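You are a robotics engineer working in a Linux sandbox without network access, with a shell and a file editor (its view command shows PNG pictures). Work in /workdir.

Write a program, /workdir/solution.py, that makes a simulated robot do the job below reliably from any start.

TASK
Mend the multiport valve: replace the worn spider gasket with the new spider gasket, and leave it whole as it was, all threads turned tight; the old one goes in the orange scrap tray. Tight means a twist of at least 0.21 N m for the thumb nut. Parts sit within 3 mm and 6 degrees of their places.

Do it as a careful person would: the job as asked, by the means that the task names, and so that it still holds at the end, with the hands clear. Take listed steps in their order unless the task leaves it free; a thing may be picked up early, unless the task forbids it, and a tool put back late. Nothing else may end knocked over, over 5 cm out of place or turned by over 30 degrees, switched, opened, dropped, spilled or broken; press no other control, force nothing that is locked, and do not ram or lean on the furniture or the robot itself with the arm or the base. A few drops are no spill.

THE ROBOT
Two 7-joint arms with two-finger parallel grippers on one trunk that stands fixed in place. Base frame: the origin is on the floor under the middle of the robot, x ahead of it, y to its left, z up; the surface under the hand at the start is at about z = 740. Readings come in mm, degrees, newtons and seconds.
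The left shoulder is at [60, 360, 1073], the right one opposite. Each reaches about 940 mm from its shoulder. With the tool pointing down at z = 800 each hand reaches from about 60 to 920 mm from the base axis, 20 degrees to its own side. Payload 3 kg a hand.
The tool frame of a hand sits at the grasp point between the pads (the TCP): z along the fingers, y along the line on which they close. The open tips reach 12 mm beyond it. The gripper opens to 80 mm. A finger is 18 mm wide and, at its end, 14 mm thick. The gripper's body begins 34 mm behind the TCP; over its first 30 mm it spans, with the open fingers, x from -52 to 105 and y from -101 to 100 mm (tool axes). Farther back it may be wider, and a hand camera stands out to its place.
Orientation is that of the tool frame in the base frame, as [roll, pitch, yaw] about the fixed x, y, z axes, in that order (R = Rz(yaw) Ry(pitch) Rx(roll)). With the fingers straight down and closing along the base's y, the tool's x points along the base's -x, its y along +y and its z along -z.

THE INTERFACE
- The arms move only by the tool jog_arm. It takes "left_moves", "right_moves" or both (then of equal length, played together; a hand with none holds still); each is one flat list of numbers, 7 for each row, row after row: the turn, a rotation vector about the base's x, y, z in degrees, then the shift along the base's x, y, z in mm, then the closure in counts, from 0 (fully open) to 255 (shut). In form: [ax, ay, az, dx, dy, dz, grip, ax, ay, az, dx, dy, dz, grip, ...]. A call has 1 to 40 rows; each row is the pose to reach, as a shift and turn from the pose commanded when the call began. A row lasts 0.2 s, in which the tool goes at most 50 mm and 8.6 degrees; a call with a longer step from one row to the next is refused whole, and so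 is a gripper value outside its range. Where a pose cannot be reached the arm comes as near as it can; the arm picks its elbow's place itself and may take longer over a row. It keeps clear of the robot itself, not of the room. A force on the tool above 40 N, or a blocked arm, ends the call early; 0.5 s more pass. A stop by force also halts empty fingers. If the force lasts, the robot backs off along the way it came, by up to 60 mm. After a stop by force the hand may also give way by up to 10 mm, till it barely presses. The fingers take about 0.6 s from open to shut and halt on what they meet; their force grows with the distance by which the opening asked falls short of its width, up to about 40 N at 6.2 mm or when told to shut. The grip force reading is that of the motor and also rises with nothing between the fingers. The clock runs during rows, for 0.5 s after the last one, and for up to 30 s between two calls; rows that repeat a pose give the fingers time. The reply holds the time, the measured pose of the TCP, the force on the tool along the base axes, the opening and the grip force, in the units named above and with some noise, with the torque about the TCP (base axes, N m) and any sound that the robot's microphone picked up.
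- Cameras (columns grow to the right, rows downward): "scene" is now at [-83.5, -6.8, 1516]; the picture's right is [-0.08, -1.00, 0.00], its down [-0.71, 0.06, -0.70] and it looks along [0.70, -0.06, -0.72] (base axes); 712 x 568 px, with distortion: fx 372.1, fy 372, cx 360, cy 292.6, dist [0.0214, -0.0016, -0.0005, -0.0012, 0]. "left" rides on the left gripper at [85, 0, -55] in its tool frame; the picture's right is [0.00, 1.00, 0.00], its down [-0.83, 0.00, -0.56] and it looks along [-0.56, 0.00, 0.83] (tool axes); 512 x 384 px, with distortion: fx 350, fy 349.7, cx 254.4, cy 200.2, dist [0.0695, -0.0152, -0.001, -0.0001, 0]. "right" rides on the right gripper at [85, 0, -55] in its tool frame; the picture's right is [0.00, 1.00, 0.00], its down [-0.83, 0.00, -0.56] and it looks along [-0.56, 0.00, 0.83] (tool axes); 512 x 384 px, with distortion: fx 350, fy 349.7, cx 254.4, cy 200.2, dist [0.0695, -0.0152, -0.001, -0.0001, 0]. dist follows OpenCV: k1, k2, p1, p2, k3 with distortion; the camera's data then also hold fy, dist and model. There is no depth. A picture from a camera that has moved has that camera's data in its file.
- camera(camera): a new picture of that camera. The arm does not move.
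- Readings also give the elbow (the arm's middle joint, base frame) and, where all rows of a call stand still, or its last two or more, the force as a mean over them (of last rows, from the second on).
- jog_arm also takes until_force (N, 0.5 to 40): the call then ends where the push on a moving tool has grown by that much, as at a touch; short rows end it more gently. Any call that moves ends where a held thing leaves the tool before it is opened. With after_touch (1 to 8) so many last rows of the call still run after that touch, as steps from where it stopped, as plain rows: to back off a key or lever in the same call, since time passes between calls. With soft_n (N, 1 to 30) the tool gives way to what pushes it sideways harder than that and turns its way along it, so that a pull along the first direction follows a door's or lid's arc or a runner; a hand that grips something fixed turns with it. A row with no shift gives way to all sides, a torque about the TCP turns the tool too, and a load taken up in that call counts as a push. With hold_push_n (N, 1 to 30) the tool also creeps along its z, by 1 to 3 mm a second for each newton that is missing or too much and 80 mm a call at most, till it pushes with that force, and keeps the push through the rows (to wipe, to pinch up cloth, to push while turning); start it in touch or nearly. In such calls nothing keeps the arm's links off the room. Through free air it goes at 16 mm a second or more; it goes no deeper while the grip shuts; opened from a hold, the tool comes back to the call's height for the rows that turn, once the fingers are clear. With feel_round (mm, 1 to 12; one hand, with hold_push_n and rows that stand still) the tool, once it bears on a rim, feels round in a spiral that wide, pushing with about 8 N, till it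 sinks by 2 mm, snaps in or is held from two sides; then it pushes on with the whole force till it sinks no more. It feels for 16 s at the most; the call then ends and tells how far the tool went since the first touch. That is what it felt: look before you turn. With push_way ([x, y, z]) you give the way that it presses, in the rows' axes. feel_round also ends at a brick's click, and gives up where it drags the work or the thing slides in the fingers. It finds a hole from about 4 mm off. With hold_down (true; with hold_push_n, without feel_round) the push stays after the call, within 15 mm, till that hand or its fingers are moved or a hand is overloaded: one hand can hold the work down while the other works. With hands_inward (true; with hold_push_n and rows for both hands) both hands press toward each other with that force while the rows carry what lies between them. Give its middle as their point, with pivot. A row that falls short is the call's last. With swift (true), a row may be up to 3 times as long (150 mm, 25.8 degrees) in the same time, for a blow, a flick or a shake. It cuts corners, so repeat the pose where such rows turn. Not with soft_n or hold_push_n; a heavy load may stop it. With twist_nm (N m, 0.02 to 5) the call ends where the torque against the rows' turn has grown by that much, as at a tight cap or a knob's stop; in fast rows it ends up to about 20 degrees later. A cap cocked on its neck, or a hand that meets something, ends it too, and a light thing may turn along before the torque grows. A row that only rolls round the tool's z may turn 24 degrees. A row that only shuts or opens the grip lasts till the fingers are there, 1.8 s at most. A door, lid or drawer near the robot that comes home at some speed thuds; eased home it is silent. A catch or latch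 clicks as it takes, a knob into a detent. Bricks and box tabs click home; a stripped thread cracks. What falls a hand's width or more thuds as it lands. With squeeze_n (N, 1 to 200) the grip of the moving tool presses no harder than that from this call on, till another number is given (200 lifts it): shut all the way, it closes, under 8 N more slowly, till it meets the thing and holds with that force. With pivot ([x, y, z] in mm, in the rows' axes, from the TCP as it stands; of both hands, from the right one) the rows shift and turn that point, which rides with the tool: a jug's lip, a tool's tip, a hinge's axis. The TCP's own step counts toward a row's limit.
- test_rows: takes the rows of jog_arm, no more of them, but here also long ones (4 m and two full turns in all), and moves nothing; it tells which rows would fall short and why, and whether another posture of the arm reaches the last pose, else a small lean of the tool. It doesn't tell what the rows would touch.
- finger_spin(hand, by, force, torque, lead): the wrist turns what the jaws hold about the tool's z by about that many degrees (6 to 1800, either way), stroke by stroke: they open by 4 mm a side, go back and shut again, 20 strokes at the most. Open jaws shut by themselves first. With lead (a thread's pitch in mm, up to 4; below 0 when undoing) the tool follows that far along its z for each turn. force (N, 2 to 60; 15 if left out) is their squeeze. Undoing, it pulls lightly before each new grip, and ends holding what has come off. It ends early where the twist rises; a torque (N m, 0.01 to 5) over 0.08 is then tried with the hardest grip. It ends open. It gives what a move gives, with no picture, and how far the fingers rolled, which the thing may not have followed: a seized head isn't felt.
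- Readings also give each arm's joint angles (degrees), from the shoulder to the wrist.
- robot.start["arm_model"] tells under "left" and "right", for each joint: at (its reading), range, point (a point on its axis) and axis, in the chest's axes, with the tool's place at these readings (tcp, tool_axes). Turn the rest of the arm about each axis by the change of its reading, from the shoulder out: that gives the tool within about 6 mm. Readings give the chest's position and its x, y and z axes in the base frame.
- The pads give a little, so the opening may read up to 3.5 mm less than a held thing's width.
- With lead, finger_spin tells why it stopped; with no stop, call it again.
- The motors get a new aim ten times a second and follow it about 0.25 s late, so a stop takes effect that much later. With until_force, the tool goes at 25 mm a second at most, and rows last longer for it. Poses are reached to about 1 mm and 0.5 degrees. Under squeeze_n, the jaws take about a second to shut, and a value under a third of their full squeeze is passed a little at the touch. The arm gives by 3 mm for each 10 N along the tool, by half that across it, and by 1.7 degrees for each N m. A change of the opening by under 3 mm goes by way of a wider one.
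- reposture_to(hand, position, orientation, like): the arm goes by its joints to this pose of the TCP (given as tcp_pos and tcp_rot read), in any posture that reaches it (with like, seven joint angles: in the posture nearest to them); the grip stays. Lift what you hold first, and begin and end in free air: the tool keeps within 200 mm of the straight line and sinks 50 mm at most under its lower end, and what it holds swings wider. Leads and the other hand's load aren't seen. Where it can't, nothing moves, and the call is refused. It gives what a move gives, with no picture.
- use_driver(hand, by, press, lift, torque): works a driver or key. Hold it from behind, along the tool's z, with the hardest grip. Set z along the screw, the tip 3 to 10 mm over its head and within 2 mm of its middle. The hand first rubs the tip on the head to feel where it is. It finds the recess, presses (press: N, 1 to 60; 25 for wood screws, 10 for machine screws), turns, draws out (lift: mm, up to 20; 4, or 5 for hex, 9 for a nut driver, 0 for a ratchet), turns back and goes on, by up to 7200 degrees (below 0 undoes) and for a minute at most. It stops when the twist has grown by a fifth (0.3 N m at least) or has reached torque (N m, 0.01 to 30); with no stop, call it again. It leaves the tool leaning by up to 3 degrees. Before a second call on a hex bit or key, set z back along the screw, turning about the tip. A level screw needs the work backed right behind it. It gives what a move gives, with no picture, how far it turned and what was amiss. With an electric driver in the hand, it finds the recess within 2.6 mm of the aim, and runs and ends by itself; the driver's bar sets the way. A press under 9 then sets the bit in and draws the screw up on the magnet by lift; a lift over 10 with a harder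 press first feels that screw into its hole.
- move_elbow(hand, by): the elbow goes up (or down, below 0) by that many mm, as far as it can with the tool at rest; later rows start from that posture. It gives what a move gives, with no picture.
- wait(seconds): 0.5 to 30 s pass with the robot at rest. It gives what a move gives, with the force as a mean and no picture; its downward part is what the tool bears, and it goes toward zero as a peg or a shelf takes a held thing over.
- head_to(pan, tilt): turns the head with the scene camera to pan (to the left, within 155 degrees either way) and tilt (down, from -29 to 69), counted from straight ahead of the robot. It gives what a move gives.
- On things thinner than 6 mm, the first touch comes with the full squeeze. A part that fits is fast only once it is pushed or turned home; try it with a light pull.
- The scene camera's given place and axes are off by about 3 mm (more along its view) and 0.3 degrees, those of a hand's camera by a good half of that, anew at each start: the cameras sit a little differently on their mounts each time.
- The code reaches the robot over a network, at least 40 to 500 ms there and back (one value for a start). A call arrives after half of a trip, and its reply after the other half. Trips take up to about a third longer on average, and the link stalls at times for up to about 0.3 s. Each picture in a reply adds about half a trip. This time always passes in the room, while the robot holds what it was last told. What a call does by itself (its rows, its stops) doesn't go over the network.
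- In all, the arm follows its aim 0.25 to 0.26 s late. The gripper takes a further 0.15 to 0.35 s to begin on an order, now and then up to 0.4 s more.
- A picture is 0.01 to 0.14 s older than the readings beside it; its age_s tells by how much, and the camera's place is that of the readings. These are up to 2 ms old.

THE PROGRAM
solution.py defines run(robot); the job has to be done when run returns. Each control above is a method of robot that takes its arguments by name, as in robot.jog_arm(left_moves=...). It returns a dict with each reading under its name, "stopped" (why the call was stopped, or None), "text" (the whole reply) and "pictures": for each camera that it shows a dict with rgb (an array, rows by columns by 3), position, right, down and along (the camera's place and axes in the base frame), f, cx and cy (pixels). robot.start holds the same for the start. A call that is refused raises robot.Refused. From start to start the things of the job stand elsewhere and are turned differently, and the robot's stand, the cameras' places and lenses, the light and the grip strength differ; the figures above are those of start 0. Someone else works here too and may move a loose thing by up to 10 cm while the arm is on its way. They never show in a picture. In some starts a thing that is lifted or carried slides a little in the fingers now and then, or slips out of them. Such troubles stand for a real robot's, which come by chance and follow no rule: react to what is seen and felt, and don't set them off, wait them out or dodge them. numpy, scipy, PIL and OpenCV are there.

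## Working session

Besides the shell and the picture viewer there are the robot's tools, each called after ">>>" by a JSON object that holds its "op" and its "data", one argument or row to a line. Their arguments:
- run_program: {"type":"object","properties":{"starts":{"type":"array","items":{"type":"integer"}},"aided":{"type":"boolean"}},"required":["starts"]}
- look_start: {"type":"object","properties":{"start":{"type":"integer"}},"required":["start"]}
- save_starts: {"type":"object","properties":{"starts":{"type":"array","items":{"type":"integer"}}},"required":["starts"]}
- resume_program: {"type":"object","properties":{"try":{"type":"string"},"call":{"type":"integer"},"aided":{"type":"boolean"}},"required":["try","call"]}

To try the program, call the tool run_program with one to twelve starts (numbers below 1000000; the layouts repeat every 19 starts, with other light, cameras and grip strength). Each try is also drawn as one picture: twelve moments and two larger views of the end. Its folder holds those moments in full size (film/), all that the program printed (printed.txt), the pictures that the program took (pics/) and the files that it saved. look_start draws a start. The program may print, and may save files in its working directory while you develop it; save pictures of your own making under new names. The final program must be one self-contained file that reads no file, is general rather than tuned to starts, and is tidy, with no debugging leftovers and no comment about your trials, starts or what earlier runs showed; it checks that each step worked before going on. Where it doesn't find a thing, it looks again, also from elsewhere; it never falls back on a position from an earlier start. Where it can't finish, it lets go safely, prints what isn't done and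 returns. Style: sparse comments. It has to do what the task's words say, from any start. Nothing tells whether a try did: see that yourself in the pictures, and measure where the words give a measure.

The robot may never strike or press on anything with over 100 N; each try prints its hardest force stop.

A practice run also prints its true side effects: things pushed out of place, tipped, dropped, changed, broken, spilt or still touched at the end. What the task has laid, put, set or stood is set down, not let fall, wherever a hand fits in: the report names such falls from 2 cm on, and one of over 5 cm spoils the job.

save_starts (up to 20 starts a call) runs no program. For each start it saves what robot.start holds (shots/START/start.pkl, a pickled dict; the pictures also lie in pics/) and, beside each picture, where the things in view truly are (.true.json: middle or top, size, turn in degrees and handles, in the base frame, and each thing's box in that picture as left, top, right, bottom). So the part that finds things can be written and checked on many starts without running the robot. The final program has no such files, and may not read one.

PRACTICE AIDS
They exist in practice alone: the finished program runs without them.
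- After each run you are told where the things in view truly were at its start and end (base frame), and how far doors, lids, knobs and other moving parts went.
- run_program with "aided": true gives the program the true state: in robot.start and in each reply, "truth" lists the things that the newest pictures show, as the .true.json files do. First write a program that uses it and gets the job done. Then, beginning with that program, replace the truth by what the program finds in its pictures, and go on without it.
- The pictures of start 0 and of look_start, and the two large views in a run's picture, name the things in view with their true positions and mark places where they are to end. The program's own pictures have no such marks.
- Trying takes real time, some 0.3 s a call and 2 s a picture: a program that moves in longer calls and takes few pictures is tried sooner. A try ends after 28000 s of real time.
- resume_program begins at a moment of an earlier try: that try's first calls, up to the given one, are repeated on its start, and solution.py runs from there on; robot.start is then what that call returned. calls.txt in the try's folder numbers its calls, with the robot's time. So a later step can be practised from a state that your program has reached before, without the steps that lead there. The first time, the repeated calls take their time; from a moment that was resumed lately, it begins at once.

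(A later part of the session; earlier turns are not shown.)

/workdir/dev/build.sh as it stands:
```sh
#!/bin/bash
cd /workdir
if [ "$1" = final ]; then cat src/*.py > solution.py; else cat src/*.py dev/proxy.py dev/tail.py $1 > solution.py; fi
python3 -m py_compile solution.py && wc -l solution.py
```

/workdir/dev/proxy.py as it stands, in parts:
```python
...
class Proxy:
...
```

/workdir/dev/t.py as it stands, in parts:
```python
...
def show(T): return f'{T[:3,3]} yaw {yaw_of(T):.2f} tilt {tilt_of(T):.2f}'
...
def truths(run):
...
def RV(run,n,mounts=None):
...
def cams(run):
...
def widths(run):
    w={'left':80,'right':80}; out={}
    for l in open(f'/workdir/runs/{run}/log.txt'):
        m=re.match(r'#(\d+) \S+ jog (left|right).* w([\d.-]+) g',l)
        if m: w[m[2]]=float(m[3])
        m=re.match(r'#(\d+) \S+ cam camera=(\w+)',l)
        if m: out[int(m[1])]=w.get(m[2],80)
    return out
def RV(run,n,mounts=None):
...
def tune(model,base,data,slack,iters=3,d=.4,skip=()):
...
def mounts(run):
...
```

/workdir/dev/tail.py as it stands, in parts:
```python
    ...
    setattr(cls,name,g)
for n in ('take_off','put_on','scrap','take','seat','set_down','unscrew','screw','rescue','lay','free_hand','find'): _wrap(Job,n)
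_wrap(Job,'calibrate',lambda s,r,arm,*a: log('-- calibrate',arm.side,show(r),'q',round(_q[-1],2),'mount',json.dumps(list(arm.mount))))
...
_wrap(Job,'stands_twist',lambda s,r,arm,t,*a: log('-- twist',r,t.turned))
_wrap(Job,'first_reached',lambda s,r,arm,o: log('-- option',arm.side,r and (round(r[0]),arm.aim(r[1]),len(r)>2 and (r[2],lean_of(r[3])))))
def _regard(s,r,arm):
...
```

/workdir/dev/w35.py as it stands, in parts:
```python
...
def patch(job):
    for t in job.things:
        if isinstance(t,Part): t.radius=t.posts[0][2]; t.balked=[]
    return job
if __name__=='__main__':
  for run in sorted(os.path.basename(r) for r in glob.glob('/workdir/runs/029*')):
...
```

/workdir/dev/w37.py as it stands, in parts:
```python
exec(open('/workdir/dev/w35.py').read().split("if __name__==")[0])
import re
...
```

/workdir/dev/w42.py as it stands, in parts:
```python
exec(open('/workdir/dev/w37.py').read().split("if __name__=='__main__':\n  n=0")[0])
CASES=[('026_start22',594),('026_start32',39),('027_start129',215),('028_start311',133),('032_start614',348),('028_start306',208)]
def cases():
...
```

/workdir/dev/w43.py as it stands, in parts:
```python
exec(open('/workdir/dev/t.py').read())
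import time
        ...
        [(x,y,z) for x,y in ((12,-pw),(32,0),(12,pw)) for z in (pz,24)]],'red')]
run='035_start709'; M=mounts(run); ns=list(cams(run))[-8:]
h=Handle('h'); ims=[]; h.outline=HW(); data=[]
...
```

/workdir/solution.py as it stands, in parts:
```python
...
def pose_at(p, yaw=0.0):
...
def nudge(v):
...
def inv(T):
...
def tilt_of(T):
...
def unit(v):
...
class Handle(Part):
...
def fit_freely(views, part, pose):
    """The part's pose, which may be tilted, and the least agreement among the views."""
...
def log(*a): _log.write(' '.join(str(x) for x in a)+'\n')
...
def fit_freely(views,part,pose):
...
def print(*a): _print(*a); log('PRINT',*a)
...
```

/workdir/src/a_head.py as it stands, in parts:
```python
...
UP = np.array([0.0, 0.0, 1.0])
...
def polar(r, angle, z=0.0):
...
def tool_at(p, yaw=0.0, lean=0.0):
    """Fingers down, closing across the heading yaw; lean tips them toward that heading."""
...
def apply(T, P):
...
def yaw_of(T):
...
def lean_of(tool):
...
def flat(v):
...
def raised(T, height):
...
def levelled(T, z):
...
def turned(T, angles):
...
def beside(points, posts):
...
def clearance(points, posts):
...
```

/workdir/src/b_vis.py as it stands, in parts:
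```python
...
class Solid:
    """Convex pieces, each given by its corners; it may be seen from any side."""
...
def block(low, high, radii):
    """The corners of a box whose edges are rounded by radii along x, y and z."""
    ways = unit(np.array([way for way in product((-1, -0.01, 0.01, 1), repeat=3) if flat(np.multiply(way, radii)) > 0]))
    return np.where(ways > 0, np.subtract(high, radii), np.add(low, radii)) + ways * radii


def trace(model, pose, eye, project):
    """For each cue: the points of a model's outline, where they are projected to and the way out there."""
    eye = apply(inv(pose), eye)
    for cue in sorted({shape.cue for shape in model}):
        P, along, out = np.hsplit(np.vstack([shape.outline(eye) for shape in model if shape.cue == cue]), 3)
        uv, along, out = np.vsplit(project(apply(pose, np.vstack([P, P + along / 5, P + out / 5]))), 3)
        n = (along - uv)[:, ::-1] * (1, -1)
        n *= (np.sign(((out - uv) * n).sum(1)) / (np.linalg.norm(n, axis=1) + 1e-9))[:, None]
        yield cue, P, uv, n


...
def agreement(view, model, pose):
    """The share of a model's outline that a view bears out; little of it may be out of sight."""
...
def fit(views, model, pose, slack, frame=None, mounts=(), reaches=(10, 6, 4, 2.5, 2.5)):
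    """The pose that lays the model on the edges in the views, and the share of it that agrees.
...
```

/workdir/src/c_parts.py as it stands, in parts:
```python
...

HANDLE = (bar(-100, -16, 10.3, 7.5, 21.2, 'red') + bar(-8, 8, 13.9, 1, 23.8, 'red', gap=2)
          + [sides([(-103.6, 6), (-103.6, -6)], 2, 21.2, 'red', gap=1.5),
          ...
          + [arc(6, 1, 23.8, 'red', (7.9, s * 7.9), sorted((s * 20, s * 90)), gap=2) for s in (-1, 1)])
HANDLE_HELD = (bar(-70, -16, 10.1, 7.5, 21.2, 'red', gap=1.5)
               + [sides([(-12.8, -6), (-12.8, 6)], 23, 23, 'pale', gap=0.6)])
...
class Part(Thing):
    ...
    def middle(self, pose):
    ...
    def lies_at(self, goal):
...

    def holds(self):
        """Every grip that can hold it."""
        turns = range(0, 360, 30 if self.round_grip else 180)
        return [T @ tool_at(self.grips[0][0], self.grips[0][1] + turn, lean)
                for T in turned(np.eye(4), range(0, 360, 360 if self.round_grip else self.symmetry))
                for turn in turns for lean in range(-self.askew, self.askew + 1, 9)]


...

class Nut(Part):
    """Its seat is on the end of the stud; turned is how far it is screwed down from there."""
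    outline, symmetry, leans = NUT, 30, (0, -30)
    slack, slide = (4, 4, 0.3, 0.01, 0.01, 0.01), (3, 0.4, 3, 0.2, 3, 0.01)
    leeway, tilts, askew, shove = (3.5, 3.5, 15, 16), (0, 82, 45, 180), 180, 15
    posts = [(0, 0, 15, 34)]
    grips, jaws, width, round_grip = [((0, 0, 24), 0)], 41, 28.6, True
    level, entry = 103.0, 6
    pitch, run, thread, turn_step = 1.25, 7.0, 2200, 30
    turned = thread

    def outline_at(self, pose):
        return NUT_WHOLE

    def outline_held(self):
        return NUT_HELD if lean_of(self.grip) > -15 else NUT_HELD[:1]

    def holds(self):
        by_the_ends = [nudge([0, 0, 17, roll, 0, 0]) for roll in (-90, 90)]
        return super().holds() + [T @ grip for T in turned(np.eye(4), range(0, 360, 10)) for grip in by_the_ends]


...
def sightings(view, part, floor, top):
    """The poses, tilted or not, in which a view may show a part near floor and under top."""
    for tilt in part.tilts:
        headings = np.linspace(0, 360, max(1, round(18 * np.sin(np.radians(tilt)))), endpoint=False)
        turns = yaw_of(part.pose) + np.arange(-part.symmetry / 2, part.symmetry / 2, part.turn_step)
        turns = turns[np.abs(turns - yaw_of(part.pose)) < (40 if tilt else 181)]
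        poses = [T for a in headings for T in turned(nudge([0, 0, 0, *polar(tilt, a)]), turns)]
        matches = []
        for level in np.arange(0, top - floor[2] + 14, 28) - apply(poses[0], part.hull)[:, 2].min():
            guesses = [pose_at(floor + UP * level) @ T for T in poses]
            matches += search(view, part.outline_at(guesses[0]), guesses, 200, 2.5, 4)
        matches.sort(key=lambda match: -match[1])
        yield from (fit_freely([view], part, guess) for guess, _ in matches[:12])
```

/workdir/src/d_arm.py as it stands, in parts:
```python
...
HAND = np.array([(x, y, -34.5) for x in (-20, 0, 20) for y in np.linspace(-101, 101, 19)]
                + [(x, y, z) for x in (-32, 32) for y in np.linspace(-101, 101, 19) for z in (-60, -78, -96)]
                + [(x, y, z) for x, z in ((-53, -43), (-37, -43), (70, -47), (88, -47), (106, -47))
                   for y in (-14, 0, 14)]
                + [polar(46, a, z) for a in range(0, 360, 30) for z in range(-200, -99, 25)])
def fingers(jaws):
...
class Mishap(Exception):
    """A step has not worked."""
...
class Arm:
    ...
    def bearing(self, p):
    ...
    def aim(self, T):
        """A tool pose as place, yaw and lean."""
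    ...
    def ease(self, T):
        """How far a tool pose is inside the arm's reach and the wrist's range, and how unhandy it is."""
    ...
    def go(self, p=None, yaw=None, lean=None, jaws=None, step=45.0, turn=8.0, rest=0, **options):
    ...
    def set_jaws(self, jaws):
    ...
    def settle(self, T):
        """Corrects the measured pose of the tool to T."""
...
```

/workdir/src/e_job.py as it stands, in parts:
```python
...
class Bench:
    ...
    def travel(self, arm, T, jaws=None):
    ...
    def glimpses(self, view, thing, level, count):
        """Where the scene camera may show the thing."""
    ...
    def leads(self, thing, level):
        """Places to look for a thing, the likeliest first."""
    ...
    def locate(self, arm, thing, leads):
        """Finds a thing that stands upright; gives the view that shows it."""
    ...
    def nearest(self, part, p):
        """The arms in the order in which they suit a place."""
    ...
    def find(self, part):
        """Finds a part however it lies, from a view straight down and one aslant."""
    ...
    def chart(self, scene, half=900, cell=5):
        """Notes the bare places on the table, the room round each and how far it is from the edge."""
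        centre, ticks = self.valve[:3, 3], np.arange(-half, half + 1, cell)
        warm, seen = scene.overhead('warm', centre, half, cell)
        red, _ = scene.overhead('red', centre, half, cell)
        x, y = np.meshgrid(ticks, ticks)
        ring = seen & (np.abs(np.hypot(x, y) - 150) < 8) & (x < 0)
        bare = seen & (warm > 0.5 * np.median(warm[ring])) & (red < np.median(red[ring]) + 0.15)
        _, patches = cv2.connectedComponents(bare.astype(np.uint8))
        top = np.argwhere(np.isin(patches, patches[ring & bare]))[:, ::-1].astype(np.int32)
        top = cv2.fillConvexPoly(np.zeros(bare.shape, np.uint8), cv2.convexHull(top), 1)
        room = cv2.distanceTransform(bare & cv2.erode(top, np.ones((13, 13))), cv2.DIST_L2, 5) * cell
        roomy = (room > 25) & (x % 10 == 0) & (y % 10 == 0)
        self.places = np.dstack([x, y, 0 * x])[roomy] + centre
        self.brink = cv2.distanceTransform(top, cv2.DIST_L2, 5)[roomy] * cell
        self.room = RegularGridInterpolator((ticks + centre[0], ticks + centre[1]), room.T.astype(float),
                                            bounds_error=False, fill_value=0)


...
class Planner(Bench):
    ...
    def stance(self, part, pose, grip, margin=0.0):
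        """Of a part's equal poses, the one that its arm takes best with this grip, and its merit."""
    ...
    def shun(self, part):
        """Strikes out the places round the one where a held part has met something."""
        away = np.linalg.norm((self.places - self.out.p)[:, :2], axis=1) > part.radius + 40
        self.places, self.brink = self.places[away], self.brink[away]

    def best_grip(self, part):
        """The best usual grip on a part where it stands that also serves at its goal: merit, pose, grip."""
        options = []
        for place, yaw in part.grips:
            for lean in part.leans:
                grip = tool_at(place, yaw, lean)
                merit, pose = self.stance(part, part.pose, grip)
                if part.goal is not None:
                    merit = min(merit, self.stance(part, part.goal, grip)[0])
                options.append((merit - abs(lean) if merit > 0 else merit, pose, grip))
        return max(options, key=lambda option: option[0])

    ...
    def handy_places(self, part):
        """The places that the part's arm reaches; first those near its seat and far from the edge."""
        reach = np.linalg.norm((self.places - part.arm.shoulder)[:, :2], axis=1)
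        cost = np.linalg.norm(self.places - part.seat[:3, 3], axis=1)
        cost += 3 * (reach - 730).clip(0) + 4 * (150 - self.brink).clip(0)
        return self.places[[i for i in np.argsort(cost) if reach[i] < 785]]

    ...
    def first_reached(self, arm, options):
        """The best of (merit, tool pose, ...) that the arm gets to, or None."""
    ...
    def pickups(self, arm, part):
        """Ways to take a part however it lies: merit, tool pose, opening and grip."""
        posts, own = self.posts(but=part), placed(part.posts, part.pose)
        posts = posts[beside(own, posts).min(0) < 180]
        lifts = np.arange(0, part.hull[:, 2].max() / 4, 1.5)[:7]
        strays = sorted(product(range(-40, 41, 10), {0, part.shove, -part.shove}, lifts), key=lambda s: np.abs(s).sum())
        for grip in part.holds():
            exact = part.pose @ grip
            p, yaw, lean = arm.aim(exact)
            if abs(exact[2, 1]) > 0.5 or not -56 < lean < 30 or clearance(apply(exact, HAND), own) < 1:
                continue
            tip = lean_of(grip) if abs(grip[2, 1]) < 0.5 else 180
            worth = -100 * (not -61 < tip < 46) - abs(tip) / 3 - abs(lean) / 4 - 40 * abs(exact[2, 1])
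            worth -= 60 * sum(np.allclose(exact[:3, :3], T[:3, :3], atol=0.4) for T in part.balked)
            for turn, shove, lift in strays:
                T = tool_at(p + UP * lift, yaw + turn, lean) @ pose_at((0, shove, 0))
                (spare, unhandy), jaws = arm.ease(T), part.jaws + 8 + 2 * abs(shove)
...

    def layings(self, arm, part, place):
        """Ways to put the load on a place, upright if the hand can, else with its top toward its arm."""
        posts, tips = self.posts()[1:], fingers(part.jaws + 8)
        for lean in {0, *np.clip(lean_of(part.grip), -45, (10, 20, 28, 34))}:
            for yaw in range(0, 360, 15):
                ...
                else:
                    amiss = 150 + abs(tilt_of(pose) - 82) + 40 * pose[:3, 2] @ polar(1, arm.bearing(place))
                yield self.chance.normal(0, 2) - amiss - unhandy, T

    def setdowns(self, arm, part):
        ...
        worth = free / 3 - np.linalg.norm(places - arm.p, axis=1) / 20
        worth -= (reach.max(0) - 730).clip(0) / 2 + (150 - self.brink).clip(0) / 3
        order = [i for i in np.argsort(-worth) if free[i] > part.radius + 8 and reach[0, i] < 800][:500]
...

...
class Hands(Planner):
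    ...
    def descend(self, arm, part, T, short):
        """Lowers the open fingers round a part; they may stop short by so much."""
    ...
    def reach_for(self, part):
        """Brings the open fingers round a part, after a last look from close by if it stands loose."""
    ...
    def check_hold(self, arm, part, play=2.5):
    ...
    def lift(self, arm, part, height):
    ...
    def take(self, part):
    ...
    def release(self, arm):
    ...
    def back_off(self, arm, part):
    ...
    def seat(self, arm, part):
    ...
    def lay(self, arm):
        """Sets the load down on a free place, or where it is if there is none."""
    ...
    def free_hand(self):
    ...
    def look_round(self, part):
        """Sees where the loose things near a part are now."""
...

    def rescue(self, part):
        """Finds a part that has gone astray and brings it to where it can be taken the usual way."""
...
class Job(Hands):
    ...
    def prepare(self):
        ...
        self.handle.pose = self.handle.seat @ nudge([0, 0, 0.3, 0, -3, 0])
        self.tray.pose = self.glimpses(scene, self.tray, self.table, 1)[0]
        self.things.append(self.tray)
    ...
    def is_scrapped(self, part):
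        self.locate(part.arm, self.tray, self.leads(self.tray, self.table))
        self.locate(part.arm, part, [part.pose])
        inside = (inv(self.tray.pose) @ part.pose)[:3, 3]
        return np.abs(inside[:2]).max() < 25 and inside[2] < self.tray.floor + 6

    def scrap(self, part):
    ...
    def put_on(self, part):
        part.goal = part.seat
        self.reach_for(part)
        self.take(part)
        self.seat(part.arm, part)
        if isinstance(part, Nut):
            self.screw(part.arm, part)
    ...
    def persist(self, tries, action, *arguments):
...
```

```bash
cd /workdir; for s in 711 709 706; do grep "TRUTH\|ROLL\|hold_pu" runs/036_start$s/log.txt | sed "s/.*hold_pu=. p\[[^ ]* [^ ]* \([^]]*\)\].*F\(\[[^]]*\]\).*/\1\2/;s/TRUTH.*'centre'/\nT/;s/'size'[^]]*\],//;s/, 'foot.*//;s/\(\.[0-9]\)[0-9]\{4,\}/\1/" | tr '\n' ' ' | sed 's/T:/\nT:/g'; echo; done
```

```text
 
T: [724.0, -708.0, 752.0],  'yaw': -90.0, 'tilt': 0 ROLL 1 4 6 touch 23.7 776.2[0.7 1.5 5.3] 770.9[0.1 -0.1 0.5] 761.1[1.0 -0.1 0.5] 752.3[-0.5 -2.9 4.0]  
T: [723.0, -696.0, 752.0],  'yaw': 172.0, 'tilt': 90 ROLL 1 4 6 touch 25.9 777.7[-0.8 1.1 3.7] 770.4[0.5 0.0 -0.5] 760.3[-0.2 0.2 0.3] 752.3[-2.2 -2.3 3.8]  
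T: [724.0, -685.0, 752.0],  'yaw': 75.0, 'tilt': 180 ROLL 1 3 6 touch 24.0 775.7[-0.5 0.8 4.0] 769.2[0.4 0.4 -1.0] 759.0[0.1 -0.4 0.1] 752.4[-0.9 -3.7 5.3]  
T: [722.0, -684.0, 752.0],  'yaw': 75.0, 'tilt': 180 ROLL -1 3 6 touch 23.7 775.8[0.3 -0.3 4.7] 768.9[-0.1 -0.9 -0.5] 759.0[-0.3 0.1 0.5] 752.2[-1.6 4.7 5.2]  
T: [719.0, -697.0, 752.0],  'yaw': 172.0, 'tilt': 90 ROLL -1 5 6 touch 25.9 778.8[2.1 0.3 7.7] 777.5[-0.6 -1.0 4.1] 764.2[0.6 -0.5 -1.5] 754.4[-0.2 -0.3 -0.1]  
T: [716.0, -710.0, 752.0],  'yaw': -91.0, 'tilt': 0 ROLL -1 5 6 touch 23.7 776.1[0.7 -0.6 5.3] 769.9[-0.1 -0.2 -0.1] 759.3[-0.8 0.3 0.6] 752.1[0.4 0.8 1.4]  
T: [715.0, -723.0, 752.0],  'yaw': 7.0, 'tilt': 90 ROLL -1 2 6 touch 26.0 777.8[0.6 -0.6 5.0] 770.0[-0.2 0.1 1.7] 762.1[0.6 0.3 0.3] 760.0[0.1 -0.3 0.2]  
T: [716.0, -733.0, 752.0],  'yaw': 104.0, 'tilt': 180 ROLL -1 2 6 touch 23.9 772.3[0.4 1.2 0.1] 770.1[0.3 -0.3 -0.6] 768.4[-0.3 0.1 -0.8] 766.2[-0.4 -0.4 -0.7]  
T: [712.0, -731.0, 752.0],  'yaw': 110.0, 'tilt': 180 ROLL -1 4 4 touch 23.8 776.4[0.0 -0.4 3.2] 773.2[-0.3 0.6 -0.1] 770.3[-0.2 -0.2 0.0] 769.4[0.0 0.3 -0.3]  
T: [714.0, -736.0, 752.0],  'yaw': 110.0, 'tilt': 180 ROLL 1 4 4 touch 23.9 775.8[-0.5 0.6 3.1] 772.3[-0.3 -0.4 0.1] 765.1[0.5 -0.4 0.2] 758.8[-0.5 -0.2 0.5]  
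T: [713.0, -734.0, 752.0],  'yaw': 111.0, 'tilt': 180 ROLL 1 3 4 touch 23.9 775.7[-1.5 0.1 3.4] 772.2[0.3 -0.1 -0.5] 765.9[-0.3 0.0 0.1] 758.9[-0.1 -0.1 0.3]  
T: [712.0, -731.0, 752.0],  'yaw': 110.0, 'tilt': 180 ROLL 1 3 4 touch 23.7 775.8[-0.6 0.2 2.9] 772.3[-0.9 -0.7 -0.3] 765.5[0.1 -0.3 -0.5] 759.5[0.3 0.3 0.2]  
T: [711.0, -730.0, 752.0],  'yaw': 110.0, 'tilt': 180 
 
T: [754.0, 190.0, 752.0],  'yaw': -90.0, 'tilt': 0 ROLL 1 4 6 touch 23.7 776.3[-0.3 0.3 6.5] 771.1[0.9 -0.6 0.0] 761.1[0.1 0.1 0.8] 752.3[-0.5 0.2 0.5]  
T: [753.0, 200.0, 752.0],  'yaw': 173.0, 'tilt': 90 ROLL 1 4 6 touch 26.2 778.2[-0.6 0.9 5.5] 771.9[-0.4 0.3 -0.2] 762.6[0.5 0.2 -0.1] 752.3[-0.1 0.4 0.3]  
T: [754.0, 213.0, 752.0],  'yaw': 76.0, 'tilt': 180 ROLL 1 3 6 touch 23.9 775.4[0.3 1.2 5.5] 767.6[0.2 1.1 -0.2] 758.4[0.4 0.5 0.6] 752.2[-5.3 -3.1 7.2]  
T: [752.0, 210.0, 752.0],  'yaw': 76.0, 'tilt': 180 ROLL -1 3 6 touch 23.9 775.8[-1.3 -0.1 4.6] 773.5[2.0 5.9 3.1] 769.9[7.5 5.3 2.0] 766.7[11.0 10.2 2.7] 
 
T: [819.0, -545.0, 752.0],  'yaw': 0.0, 'tilt': 0 ROLL 1 4 6 touch 24.1 776.2[-1.0 0.3 5.7] 771.8[0.8 -0.8 0.8] 761.0[-0.8 -0.2 -1.1] 752.3[2.5 0.3 3.0]  
T: [809.0, -545.0, 752.0],  'yaw': -97.0, 'tilt': 90 ROLL 1 4 6 touch 26.3 778.7[1.1 1.5 5.8] 774.2[-0.3 0.1 0.3] 765.2[0.4 0.5 0.4] 754.7[1.1 0.3 0.7]  
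T: [795.0, -544.0, 752.0],  'yaw': 166.0, 'tilt': 180 ROLL 1 3 6 touch 23.8 775.6[-0.4 0.8 5.8] 770.2[0.7 0.5 -0.8] 759.2[0.5 0.2 -0.5] 752.4[3.0 -0.3 4.1]  
T: [795.0, -544.0, 752.0],  'yaw': 167.0, 'tilt': 180 ROLL -1 3 6 touch 23.8 775.7[1.6 0.1 6.2] 768.5[-0.4 -0.4 0.4] 759.6[0.6 0.2 1.6] 757.7[-0.8 0.5 0.0]  
T: [807.0, -547.0, 752.0],  'yaw': -98.0, 'tilt': 90 ROLL -1 5 6 touch 26.0 778.0[1.1 -0.9 5.4] 772.6[0.3 -0.3 0.5] 771.1[-0.2 -1.4 -0.1] 770.1[-0.2 0.3 -0.7]  
T: [820.0, -549.0, 752.0],  'yaw': -2.0, 'tilt': 0 ROLL -1 5 6 touch 24.0 776.0[0.7 -0.4 4.2] 776.0[0.8 -0.1 4.4] 776.1[0.2 -0.3 5.5] 776.1[0.1 -1.9 6.5]  
T: [826.0, -548.0, 752.0],  'yaw': -3.0, 'tilt': 0 ROLL -1 2 6 touch 24.1 776.3[0.7 -0.1 2.7] 776.3[-0.6 -1.9 3.0] 776.3[-0.5 -0.8 4.3] 776.3[0.0 -0.4 3.9]  
T: [826.0, -548.0, 752.0],  'yaw': -3.0, 'tilt': 0 ROLL -1 2 6 touch 23.9 776.1[-0.6 -0.8 2.5] 776.1[0.0 -0.1 4.0] 776.0[1.0 0.0 3.6] 776.1[-0.6 -0.2 5.9]  
T: [825.0, -548.0, 752.0],  'yaw': -3.0, 'tilt': 0 ROLL -1 4 4 touch 24.2 776.3[-0.8 -1.3 4.5] 776.2[-0.7 -0.3 4.0] 776.2[0.0 -1.1 4.2] 776.3[0.4 0.3 2.7]  
T: [825.0, -548.0, 752.0],  'yaw': -3.0, 'tilt': 0 ROLL 1 4 4 touch 24.1 775.8[-0.7 0.6 3.7] 771.6[0.2 -0.1 -0.5] 764.9[0.7 0.1 -0.3] 758.2[0.1 -0.4 0.2]  
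T: [810.0, -547.0, 752.0],  'yaw': -99.0, 'tilt': 90 ROLL 1 3 4 touch 25.9 777.7[-0.2 0.1 3.7] 774.3[0.1 0.1 -0.1] 766.8[-0.4 0.6 -0.6] 761.1[0.3 0.5 0.0]  
T: [812.0, -548.0, 752.0],  'yaw': -101.0, 'tilt': 90 ROLL 1 3 4 touch 26.3 777.8[0.4 1.2 2.8] 774.2[-0.1 0.0 -0.4] 767.7[0.3 0.6 -0.3] 760.4[-0.2 0.3 -0.4]  
T: [817.0, -549.0, 752.0],  'yaw': -104.0, 'tilt': 90 
```

```bash
cd /workdir; cp old/solution_033.py solution.py; python3 - <<'E'
s=open('src/b_vis.py').read()
a=s.index("    ways = unit(np.array([way"); b=s.index("def trace(")
s=s[:a]+'''    ways = np.array(list(product((-1, -0.01, 0.01, 1), repeat=3)))
    return np.where(ways > 0, np.subtract(high, radii), np.add(low, radii)) + unit(ways * radii) * radii


'''+s[b:]
open('src/b_vis.py','w').write(s)
E
cat > dev/w44.py <<'E'
exec(open('/workdir/dev/t.py').read())
import time
def HW(hub=13,rh=5,w=10,z0=6,z1=22,r=3,fx=-90,pz=14,pw=8,f0=0,tail=-104,tip=32,h0=0,h1=24):
    return [Solid([block((-hub,-hub,h0),(hub,hub,h1),(rh,rh,0)),block((tail,-w,z0),(-10,w,z1),(r,r,r)),block((tail,-w,f0),(fx,w,z1-4),(r,r,r)),
        [(x,y,z) for x,y in ((12,-pw),(tip,0),(12,pw)) for z in (pz,h1)]],'red')]
base=dict(hub=13.5,rh=5,w=10.8,z0=7,z1=23,r=3.5,fx=-89,pz=13.5,pw=7.5,f0=0,tail=-104,tip=32,h0=0,h1=24)
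h=Handle('h'); h.outline=HW(**base)
def dataset():
  data=[]
  for run in ('036_start711','036_start709','036_start706','035_start709'):
    M=mounts(run); L=open(f'/workdir/runs/{run}/log.txt').read().split('\n'); cs=list(cams(run))
    for b in [int(L[i-1].split()[0][1:]) for i,l in enumerate(L) if l.startswith('TRUTH')][-4 if run[:3]=='035' else 0:]:
        vs=[RV(run,n,M) for n in (cs[cs.index(b)-1],b)]
        o=[o for o in truths(run)[b]['truth'] if 'handle' in o['name']][0]
        Ts=[pose_at(o['centre'],o['yaw']+k)@nudge([0,0,0,s*o['tilt'],0,0])@pose_at((36,0,-12)) for k in range(0,360,90) for s in (1,-1)]
        (P,q),T=max([(fit(vs,HW(**base),T,(2,2,2,1,1,1)),T) for T in Ts],key=lambda m:m[0][1]); data.append((vs,P,T))
  return data
if __name__=='__main__':
    data=dataset()
    b=tune(HW,base,[d[:2] for d in data],(2,2,2,.3,.3,1),iters=5,d=.3)
    h.outline=HW(**b)
    for vs,P,T in data:
        P,q=fit_freely(vs,h,T); print(round(tilt_of(T)),show(inv(T)@P),[round(float(agreement(v,h.outline,P)),2) for v in vs])
E
time python3 dev/w44.py
```

```text
{'hub': 13.47, 'rh': 5.05, 'w': 10.2, 'z0': 6.4, 'z1': 23.46, 'r': 2.9, 'fx': -88.4, 'pz': 12.9, 'pw': 7.29, 'f0': 0.6, 'tail': -103.61, 'tip': 31.4, 'h0': 0.6, 'h1': 24.29} 0.241
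{'hub': 13.45, 'rh': 5.16, 'w': 10.22, 'z0': 5.8, 'z1': 23.5, 'r': 3.11, 'fx': -87.8, 'pz': 12.88, 'pw': 7.5, 'f0': 0.75, 'tail': -103.82, 'tip': 31.34, 'h0': 0.94, 'h1': 24.26} 0.219
{'hub': 13.53, 'rh': 5.4, 'w': 10.19, 'z0': 5.2, 'z1': 23.57, 'r': 3.37, 'fx': -88.4, 'pz': 12.96, 'pw': 7.4, 'f0': 0.15, 'tail': -103.95, 'tip': 31.28, 'h0': 0.91, 'h1': 24.24} 0.199
{'hub': 13.57, 'rh': 5.66, 'w': 10.15, 'z0': 4.88, 'z1': 23.54, 'r': 3.47, 'fx': -88.26, 'pz': 12.95, 'pw': 7.36, 'f0': 0.19, 'tail': -104.04, 'tip': 31.28, 'h0': 0.83, 'h1': 24.13} 0.191
{'hub': 13.61, 'rh': 5.78, 'w': 10.13, 'z0': 4.81, 'z1': 23.57, 'r': 3.5, 'fx': -88.25, 'pz': 12.86, 'pw': 7.39, 'f0': 0.2, 'tail': -104.06, 'tip': 31.27, 'h0': 0.8, 'h1': 24.07} 0.189
0 [0.24 0.43 0.32] yaw -0.20 tilt 0.21 [1.0, 0.98]
90 [ 0.11 -1.96 -0.35] yaw -1.67 tilt 1.28 [1.0, 0.97]
180 [ 0.16  0.33 -1.51] yaw -0.24 tilt 0.89 [1.0, 0.97]
180 [ 0.67 -0.2  -1.87] yaw -0.12 tilt 1.15 [0.99, 0.99]
90 [ 0.15 -2.1  -0.64] yaw -1.56 tilt 1.24 [1.0, 1.0]
0 [ 0.21 -0.22  0.11] yaw 0.22 tilt 0.75 [0.99, 0.98]
90 [ 0.22  2.85 -0.59] yaw 1.52 tilt 1.22 [0.98, 0.99]
180 [ 0.14 -0.24 -1.47] yaw -0.30 tilt 0.87 [0.99, 0.93]
180 [ 0.77  0.22 -1.66] yaw -0.32 tilt 1.26 [0.99, 0.99]
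180 [ 0.88 -0.82 -1.49] yaw -0.58 tilt 0.83 [0.99, 0.99]
180 [ 0.5  -0.2  -1.92] yaw 0.24 tilt 1.39 [1.0, 1.0]
180 [-0.06 -0.18 -1.99] yaw -0.65 tilt 0.76 [0.99, 0.97]
180 [-0.22  0.13 -1.79] yaw -0.10 tilt 0.30 [1.0, 0.92]
0 [-0.67  0.11  0.83] yaw 0.13 tilt 1.08 [0.99, 0.99]
90 [-0.36 -3.15 -0.21] yaw -1.49 tilt 1.19 [1.0, 0.98]
180 [-0.47  1.19 -0.64] yaw -0.10 tilt 2.71 [0.98, 0.77]
180 [-0.56  0.94 -1.92] yaw 0.68 tilt 0.59 [1.0, 0.99]
0 [ 1.25 -0.33  1.19] yaw 0.51 tilt 1.07 [0.88, 0.99]
90 [ 0.61 -2.32 -1.1 ] yaw -1.74 tilt 1.10 [0.81, 0.99]
180 [ 0.84  0.71 -1.79] yaw 0.12 tilt 0.09 [0.73, 0.99]
180 [ 0.65  0.71 -1.84] yaw 0.07 tilt 1.60 [0.88, 0.99]
90 [ 0.52 -2.28 -0.86] yaw -1.74 tilt 0.42 [0.95, 0.99]
0 [ 0.67 -0.22  0.19] yaw 0.42 tilt 0.66 [0.97, 0.98]
0 [ 0.42 -0.25 -0.04] yaw -0.22 tilt 0.41 [0.96, 1.0]
0 [-0.07  0.46  0.69] yaw -0.06 tilt 1.64 [0.92, 0.99]
0 [ 0.19 -0.34  0.39] yaw -0.17 tilt 0.06 [0.88, 1.0]
0 [ 0.79 -1.08  0.47] yaw -0.29 tilt 0.14 [0.92, 0.99]
90 [ 1.31 -2.49 -1.58] yaw -1.77 tilt 0.67 [0.68, 0.98]
90 [ 0.77 -2.18 -0.57] yaw -1.82 tilt 2.01 [0.96, 0.99]
90 [ 1.24 -1.28 -0.54] yaw -1.61 tilt 2.86 [0.96, 0.99]
0 [-0.06 -0.43 -0.1 ] yaw 0.05 tilt 2.29 [0.94, 0.99]
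90 [-0.2   2.36 -0.73] yaw 1.81 tilt 2.33 [0.99, 0.99]
90 [-0.95  2.59 -1.24] yaw 1.35 tilt 0.67 [0.99, 0.97]
90 [-0.26  3.09 -0.65] yaw 1.41 tilt 1.60 [1.0, 0.98]
real	1m1.207s
user	1m0.997s
sys	0m0.316s
```

```bash
cd /workdir; python3 - <<'E'
def sub(s,a,b,n=1):
    assert s.count(a)>=1,a
    return s.replace(a,b) if n==0 else s.replace(a,b,n)
def between(s,a,b): i=s.index(a); return s[i:s.index(b,i)]
s=open('src/c_parts.py').read()
s=sub(s,between(s,"HANDLE = (","HANDLE_HELD"),'''HANDLE = [Solid([block((-13.6, -13.6, 0.2), (13.6, 13.6, 23.6), (5.8, 5.8, 0)),
                 block((-104, -10.1, 4.3), (-10, 10.1, 23), 3.5), block((-104, -10.1, 0), (-88.3, 10.1, 19), 3.5),
                 [(x, y, z) for x, y in ((12, -7.4), (31.3, 0), (12, 7.4)) for z in (12.3, 23.6)]], 'red')]
''')
s=sub(s,'''    def holds(self):
        """Every grip that can hold it."""''','''    def attitudes(self):
        """How it may lie after a fall, in groups of equal tilt."""
        for tilt in self.tilts:
            headings = np.linspace(0, 360, max(1, round(18 * np.sin(np.radians(tilt)))), endpoint=False)
            turns = np.arange(-self.symmetry / 2, self.symmetry / 2, self.turn_step)
            turns = yaw_of(self.pose) + turns[np.abs(turns) < (40 if tilt else 181)]
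            yield [T for a in headings for T in turned(nudge([0, 0, 0, *polar(tilt, a)]), turns)]

    def rolls(self):
        """The strokes that tip it over toward upright: the pose of the fingertips and their shift."""
        return []

    def drags(self):
        """The strokes that draw it along."""
        for spot in np.unique(np.round([(self.pose @ grip)[:3, 3] for grip in self.holds()]), axis=0):
            for yaw, lean in product(range(0, 360, 15), (0, 15, 28, -20, -40)):
                yield tool_at(spot + UP * 6, yaw, lean), [polar(45, angle) for angle in range(0, 360, 30)]

    def holds(self):
        """Every grip that can hold it."""''')
s=sub(s,between(s,'''    def holds(self):
        return [pose_at((x, 0, 0)) @ grip''',"class Nut"),'''    def attitudes(self):
        for roll, slope in product(range(0, 360, 90), (0, -25, 25, -50, 50)):
            lying = nudge([0, 0, 0, 0, slope, 0]) @ nudge([0, 0, 0, roll, 0, 0])
            yield [pose_at(0, yaw) @ lying for yaw in range(0, 360, self.turn_step)]

    def rolls(self):
        along, _, up = self.pose[:3, :3].T
        if tilt_of(self.pose) > 60 and abs(along[2]) < 0.25:
            for heading, yaw in product(np.degrees(np.arctan2(along[1], along[0])) + (-90, 90), repeat=2):
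                if polar(1, heading) @ up < 0.5:
                    yield tool_at(apply(self.pose, UP * 12) + polar(16, heading, 12), yaw), [polar(24, heading)]

    def holds(self):
        rolled = [nudge([x, 0, 12, roll, 0, 0]) for x, roll in product((0, -35, -70), range(0, 360, 90))]
        return [T @ raised(grip, -12) for T, grip in product(rolled, super().holds())]


''')
s=sub(s,between(s,"    for tilt in part.tilts:","        matches = []"),"    for poses in part.attitudes():\n")
s=sub(s,"the pose of the fingertips and their shift.","a pose of the fingertips and the shifts from there.")
open('src/c_parts.py','w').write(s)

s=open('src/e_job.py').read()
s=sub(s,between(s,"        self.brink = cv2.distanceTransform","\n\n# ----"),'''        self.room, self.brink = (RegularGridInterpolator((ticks + centre[0], ticks + centre[1]), grid.T.astype(float),
                                                         bounds_error=False, fill_value=0)
                                 for grid in (room, cv2.distanceTransform(top, cv2.DIST_L2, 5) * cell))
''')
s=sub(s,between(s,"        away = np.linalg.norm((self.places - self.out.p)","\n    def best_grip"),
"        self.places = self.places[np.linalg.norm((self.places - self.out.p)[:, :2], axis=1) > part.radius + 40]\n")
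s=sub(s,"(150 - self.brink).clip(0)\n","(150 - self.brink(self.places[:, :2])).clip(0)\n")
s=sub(s,"(150 - self.brink).clip(0) / 3","(150 - self.brink(places[:, :2])).clip(0) / 3")
s=sub(s,"        for grip in part.holds():\n","        for grip in part.holds() if len(part.balked) < 3 else ():\n")
s=sub(s,'''    def layings(self''','''    def strokes(self, arm, part, wanted):
        """Those of the wanted strokes for which the hand and the part have room: merit, tool pose and shift."""
        posts, hull = self.posts(but=part), apply(part.pose, part.hull)
        posts = posts[beside(hull, posts).min(0) < 230]
        walls, hand = posts[1:][posts[1:, 3] > hull[:, 2].min() + 8], np.vstack([HAND, fingers(0) * (0.8, 0.8, 0.5)])

        def room(shift):
            return beside(hull + shift, walls).min(initial=60)

        def is_free(T):
            return arm.ease(T)[0] > 4 and clearance(apply(T, hand), posts) > 3

        for tips, shifts in wanted:
            T = tips @ pose_at(-UP * 12)
            for shift in shifts if is_free(T) else ():
                end = part.middle(part.pose) + shift
                if all(room(shift * f) > min(room(0) - 1, 0) and is_free(pose_at(shift * f) @ T) for f in (0.4, 1)):
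                    merit = room(shift) - max(flat(end - arm.shoulder) - 700, 0) - max(100 - self.brink(end[:2])[0], 0)
                    yield merit - abs(lean_of(T)) / 4 - arm.ease(T)[1] + self.chance.normal(0, 2), T, shift

    def layings(self''')
s=sub(s,"for lean in {0, *np.clip","for lean in {0, arm.lean, *np.clip")
s=sub(s,'''                    amiss = 150 + abs(tilt_of(pose) - 82) + 40 * pose[:3, 2] @ polar(1, arm.bearing(place))
''','''                    amiss = 120 + abs(tilt_of(pose) - 82) + 40 * pose[:3, 2] @ polar(1, arm.bearing(place))
                    amiss += np.ptp(hull[:, 2])
''')
s=sub(s,between(s,"    def rescue(self","\n\n# ----"),'''    def pick_up(self, arm, part, T, jaws, grip):
        part.grip = grip
        part.balked.append(part.pose @ grip)
        self.travel(arm, raised(T, part.top + 22 - T[2, 3]), jaws)
        self.descend(arm, part, T, 6)
        arm.set_jaws(0)
        self.check_hold(arm, part, 0.35 * part.width)
        self.lift(arm, part, part.entry + 8)

    def stroke(self, arm, part, T, shift):
        """Presses the shut fingers lightly on a part and draws them along."""
        over, part.balked = raised(T, part.top + 22 - T[2, 3]), []
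        self.travel(arm, over, 0)
        arm.settle(over)
        if arm.go(T[:3, 3] - UP * 16, step=2, until_force=3):
            raise Mishap(f'the fingers have missed the {part.name}')
        arm.go(arm.p + shift, step=1.3, hold_push_n=6, push_way=[0, 0, -1])
        self.back_off(arm, part)

    def tackle(self, part):
        """Rolls a part over, or else picks it up, or else draws it into the open."""
        means = [(self.stroke, lambda arm: self.strokes(arm, part, part.rolls())),
                 (self.pick_up, lambda arm: self.pickups(arm, part)),
                 (self.stroke, lambda arm: self.strokes(arm, part, part.drags()))]
        for (action, ways), arm in product(means, self.nearest(part, part.pose[:3, 3])):
            option = self.first_reached(arm, ways(arm))
            if option:
                return action(arm, part, *option[1:])
        part.balked = []
        raise Mishap(f'the hands cannot get at the {part.name}')

    def rescue(self, part):
        """Finds a part that has gone astray and brings it to where the work can go on with it."""
        for _ in range(6):
            self.find(part)
            self.look_round(part)
            seated, height = pose_at(part.seat[:3, 3], yaw_of(part.pose)), part.pose[2, 3] - self.table
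            part.fitted = part.lies_at(seated)
            standing = levelled(part.pose, self.table + (height if 2.5 < height < 40 else 0))
            if part.fitted or part.lies_at(standing) and part.astray < 3:
                part.pose = seated if part.fitted else standing
                if self.best_grip(part)[0] > 0:
                    return
            self.tackle(part)
            if part.arm.load and isinstance(part, Gasket) and self.stance(part, part.goal, part.grip)[0] > 0:
                return
            if self.out.load:
                self.lay(self.out)
        raise Mishap(f'the {part.name} cannot be stood up')
''')
s=sub(s,'''        self.locate(part.arm, self.tray, self.leads(self.tray, self.table))
        part.goal = pose_at(apply(self.tray.pose, UP * self.tray.floor), yaw_of(self.valve))
        self.reach_for(part)
        self.take(part)
''','''        if not part.arm.load:
            self.locate(part.arm, self.tray, self.leads(self.tray, self.table))
            part.goal = pose_at(apply(self.tray.pose, UP * self.tray.floor), yaw_of(self.valve))
            self.reach_for(part)
            self.take(part)
''')
s=sub(s,'''        part.goal = part.seat
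        self.reach_for(part)
        self.take(part)
''','''        part.goal = part.seat
        if not part.arm.load:
            self.reach_for(part)
            self.take(part)
''')
s=sub(s,'''        self.tray.pose = self.glimpses(scene''','''        self.tray.pose = self.worn.goal = self.glimpses(scene''')
open('src/e_job.py','w').write(s)
s=open('dev/w35.py').read()
s=sub(s,"    return job\n","""    if isinstance(job.brink,np.ndarray):
        from scipy.interpolate import NearestNDInterpolator
        f=NearestNDInterpolator(job.places[:,:2],job.brink); job.brink=lambda p: f(np.atleast_2d(p))
    return job
""")
open('dev/w35.py','w').write(s)
E
cat > dev/w45.py <<'E'
exec(open('/workdir/dev/w42.py').read().split("if __name__=='__main__':\n    ims")[0])
for run,job,part in cases():
    print(run,part.name,part.middle(part.pose))
    for arm in (job.left,job.right):
        t=time.time(); o=sorted(job.strokes(arm,part,part.drags()),key=lambda o:-o[0])
        print('  ',arm.side,len(o),round(time.time()-t,1),'s',[(round(m),np.hstack(arm.aim(T)),s) for m,T,s in o[:1]])
E
python3 dev/w45.py
```

```text
026_start22 handle [684.7 216.5 756. ]
   left 1856 4.6 s [(10, array([720., 214., 778., -15.,   0.]), array([ -0., -45.,   0.]))]
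   right 0 0.2 s []
026_start32 thumb nut 1 [ 915.6 -143.1  751.9]
   left 0 0.0 s []
   right 0 0.0 s []
027_start129 thumb nut 3 [ 815.8 -352.2  756.8]
   left 0 0.0 s []
   right 572 1.0 s [(-39, array([ 817., -345.,  775.,   15.,    0.]), array([-22.5,  39. ,   0. ]))]
028_start306 worn gasket [743.2  32.9 780.8]
   left 821 2.7 s [(-27, array([719.,  55., 806., -45.,   0.]), array([-22.5,  39. ,   0. ]))]
   right 261 1.3 s [(-64, array([719.,  55., 806.,  45.,   0.]), array([-22.5, -39. ,   0. ]))]
028_start311 thumb nut 3 [847.7 -79.6 754.5]
   left 0 0.0 s []
   right 0 0.1 s []
032_start614 handle [705.  166.6 749.5]
   left 758 4.0 s [(36, array([672. , 174.1, 772.6, -90. ,  15. ]), array([ 0., 45.,  0.]))]
   right 0 0.3 s []
```

```bash
cd /workdir; cat > dev/ed.py <<'E'
class F:
    def __init__(s,n): s.n='/workdir/'+n; s.s=open(s.n).read()
    def sub(s,a,b):
        assert s.s.count(a)==1,(s.s.count(a),a); s.s=s.s.replace(a,b); open(s.n,'w').write(s.s); return s
    def span(s,a,b,new):
        i=s.s.index(a); return s.sub(s.s[i:s.s.index(b,i)],new)
E
python3 - <<'E'
import sys; sys.path.insert(0,'dev')
from ed import F
e=F('src/e_job.py')
e.sub("return beside(hull + shift, walls).min(initial=60)","return beside(hull + shift, walls).min(1, initial=60).mean()")
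e.sub("""                if all(room(shift * f) > min(room(0) - 1, 0) and is_free(pose_at(shift * f) @ T) for f in (0.4, 1)):
""","""                if all(room(s) > min(room(0) - 1, 25) and is_free(pose_at(s) @ T) for s in np.linspace(0, shift, 4)):
""")
E
python3 dev/w45.py
cat > dev/x8.py <<'E'

# practice only: drop one part beside the valve again and again
PLAN={}
def run(robot):
    robot=Proxy(robot); _robot.append(robot); job=Job(robot); job.persist(3,job.prepare)
    rng=np.random.default_rng([SEED,int(abs(robot.start['left_tcp_pos'][0])*10)])
    steps=list(job.steps)
    for step in steps[:STEP]: job.persist(8,job.attempt,*step)
    step,part=steps[STEP]
    def fumble(part):
        part.goal=part.seat; job.reach_for(part); job.take(part); arm=part.arm
        r,a=rng.uniform(*RANGE),arm.sign*rng.uniform(60,125)
        P=pose_at(job.valve[:3,3]+polar(r,a,part.level+part.entry+15),rng.uniform(-TURN,TURN))
        P=job.stance(part,P,part.grip)[1]
        job.travel(arm,P@part.grip); log('** FUMBLE',part.name,round(r),round(a)); job.release(arm); part.astray=1
    try:
        for k in range(CYCLES):
            try: fumble(part)
            except Mishap as m: log('PRINT',m)
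            job.free_hand(); n=robot.n
            job.persist(8,job.attempt,job.put_on,part); print('RECOVERED',k,robot.n-n)
    except Impasse as m: print('LOST',k,m)
    job.persist(4,job.clear_away)
E
cat dev/x8.py > dev/x.py; echo "SEED=1; STEP=0; RANGE=(30,130); TURN=50; CYCLES=6" >> dev/x.py; sed -i 's/len(r)>2 and (r\[2\],lean_of(r\[3\]))/r[2:3],len(r)>3 and lean_of(r[3])/' dev/tail.py;  sed -i "s/'free_hand','find')/'free_hand','find','stroke','pick_up')/" dev/tail.py; dev/build.sh dev/x.py
```

```text
026_start22 handle [684.7 216.5 756. ]
   left 1852 8.7 s [(29, array([720., 214., 778., -15.,   0.]), array([ -0., -45.,   0.]))]
   right 0 0.2 s []
026_start32 thumb nut 1 [ 915.6 -143.1  751.9]
   left 0 0.0 s []
   right 0 0.0 s []
027_start129 thumb nut 3 [ 815.8 -352.2  756.8]
   left 0 0.0 s []
   right 470 2.0 s [(-22, array([ 816., -352.,  775.,  -15.,    0.]), array([-22.5,  39. ,   0. ]))]
028_start306 worn gasket [743.2  32.9 780.8]
   left 807 6.8 s [(-18, array([724.,  22., 824., -45.,   0.]), array([ 0., 45.,  0.]))]
   right 226 3.5 s [(-63, array([724.,  22., 824.,   0.,   0.]), array([ 22.5, -39. ,   0. ]))]
028_start311 thumb nut 3 [847.7 -79.6 754.5]
   left 0 0.0 s []
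   right 0 0.1 s []
032_start614 handle [705.  166.6 749.5]
   left 796 8.9 s [(51, array([670.2, 171. , 769.6, -75. ,  15. ]), array([22.5, 39. ,  0. ]))]
   right 0 0.3 s []
1753 solution.py
```

>>> {"op": "run_program", "data": {
  "starts": [703,707,708,709],
  "aided": true
}}

```text
start 703: the program ran to its end; ended at 1697 s after 473 calls; force stops 0; side effects: mv handle on the floor; picture: runs/037_start703/film.png
truly, at the start (base frame, mm): new spider gasket middle [660.0, -497.0, 763.0], turned -120.0 degrees; valve cover middle [696.0, -110.0, 851.0], turned -90.0 degrees; valve handle middle [644.0, -110.0, 887.0], turned -90.0 degrees; thumb nut middle [772.0, -110.0, 853.0], turned -90.0 degrees; thumb nut middle [627.0, -35.0, 853.0], turned -90.0 degrees; thumb nut middle [627.0, -186.0, 853.0], turned -90.0 degrees; scrap top [700.0, 290.0, 744.0], turned -90.0 degrees; orange scrap tray middle [700.0, 290.0, 752.0], turned -90.0 degrees
truly, at the end (base frame, mm): new spider gasket middle [660.0, -497.0, 763.0], turned -120.0 degrees; valve rotor middle [681.0, -111.0, 849.0], turned -90.0 degrees; valve cover middle [696.0, -110.0, 851.0], turned -90.0 degrees; valve handle middle [393.0, -155.0, 12.0], turned 173.0 degrees; thumb nut middle [772.0, -110.0, 853.0], turned -90.0 degrees; thumb nut middle [627.0, -35.0, 853.0], turned -90.0 degrees; thumb nut middle [627.0, -186.0, 853.0], turned -90.0 degrees; scrap top [700.0, 290.0, 744.0], turned -90.0 degrees; gasket board middle [659.0, -496.0, 750.0], turned -120.0 degrees
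RECOVERED 0 98
RECOVERED 1 44
RECOVERED 2 42
RECOVERED 3 54
LOST 4 the handle is not found

start 707: the program ran to its end; ended at 1344 s after 365 calls; force stops 0; side effects: mv handle on the floor; picture: runs/037_start707/film.png
truly, at the start (base frame, mm): new spider gasket middle [814.0, -385.0, 763.0], turned -103.0 degrees; valve cover middle [796.0, -110.0, 851.0], turned -90.0 degrees; valve handle middle [744.0, -110.0, 887.0], turned -90.0 degrees; thumb nut middle [872.0, -110.0, 853.0], turned -90.0 degrees; thumb nut middle [727.0, -35.0, 853.0], turned -90.0 degrees; thumb nut middle [727.0, -186.0, 853.0], turned -90.0 degrees; scrap top [800.0, 290.0, 744.0], turned -90.0 degrees; orange scrap tray middle [800.0, 290.0, 752.0], turned -90.0 degrees
truly, at the end (base frame, mm): new spider gasket middle [814.0, -385.0, 763.0], turned -103.0 degrees; valve rotor middle [781.0, -110.0, 849.0], turned -90.0 degrees; valve cover middle [796.0, -110.0, 851.0], turned -90.0 degrees; valve handle middle [312.0, -117.0, 12.0], turned 75.0 degrees; thumb nut middle [872.0, -110.0, 853.0], turned -90.0 degrees; thumb nut middle [727.0, -35.0, 853.0], turned -90.0 degrees; thumb nut middle [727.0, -186.0, 853.0], turned -90.0 degrees; scrap top [800.0, 290.0, 744.0], turned -90.0 degrees
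RECOVERED 0 68
RECOVERED 1 47
RECOVERED 2 42
LOST 3 the handle is not found

start 708: the program ran to its end; ended at 791 s after 184 calls; force stops 0; side effects: mv handle on the floor; picture: runs/037_start708/film.png
truly, at the start (base frame, mm): new spider gasket middle [797.0, -276.0, 763.0], turned -82.0 degrees; valve cover middle [797.0, 40.0, 851.0], turned -90.0 degrees; valve handle middle [744.0, 40.0, 887.0], turned -90.0 degrees; thumb nut middle [872.0, 40.0, 853.0], turned -90.0 degrees; thumb nut middle [727.0, 115.0, 853.0], turned -90.0 degrees; thumb nut middle [727.0, -36.0, 853.0], turned -90.0 degrees; scrap top [800.0, 440.0, 744.0], turned -90.0 degrees
truly, at the end (base frame, mm): new spider gasket middle [797.0, -276.0, 763.0], turned -82.0 degrees; valve rotor middle [780.0, 39.0, 849.0], turned -90.0 degrees; valve cover middle [797.0, 40.0, 851.0], turned -90.0 degrees; thumb nut middle [872.0, 40.0, 853.0], turned -90.0 degrees; thumb nut middle [727.0, 115.0, 853.0], turned -90.0 degrees; thumb nut middle [727.0, -36.0, 853.0], turned -90.0 degrees; scrap top [800.0, 440.0, 744.0], turned -90.0 degrees
LOST 0 the handle is not found

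start 709: the program ran to its end; ended at 2054 s after 505 calls; force stops 0; side effects: mv handle on the floor; picture: runs/037_start709/film.png
truly, at the start (base frame, mm): new spider gasket middle [837.0, -289.0, 763.0], turned -104.0 degrees; valve cover middle [697.0, 40.0, 851.0], turned -90.0 degrees; valve handle middle [644.0, 40.0, 887.0], turned -90.0 degrees; thumb nut middle [772.0, 40.0, 853.0], turned -90.0 degrees; thumb nut middle [627.0, 115.0, 853.0], turned -90.0 degrees; thumb nut middle [627.0, -36.0, 853.0], turned -90.0 degrees; scrap top [700.0, 440.0, 744.0], turned -90.0 degrees
truly, at the end (base frame, mm): new spider gasket middle [837.0, -289.0, 763.0], turned -104.0 degrees; valve rotor middle [679.0, 40.0, 849.0], turned -90.0 degrees; valve cover middle [697.0, 40.0, 851.0], turned -90.0 degrees; thumb nut middle [772.0, 40.0, 853.0], turned -90.0 degrees; thumb nut middle [627.0, 115.0, 853.0], turned -90.0 degrees; thumb nut middle [627.0, -36.0, 853.0], turned -90.0 degrees; scrap top [700.0, 440.0, 744.0], turned -90.0 degrees
RECOVERED 0 62
Trouble: the handle cannot be stood up.
RECOVERED 1 138
Trouble: the handle cannot be stood up.
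RECOVERED 2 89
LOST 3 the handle is not found
```

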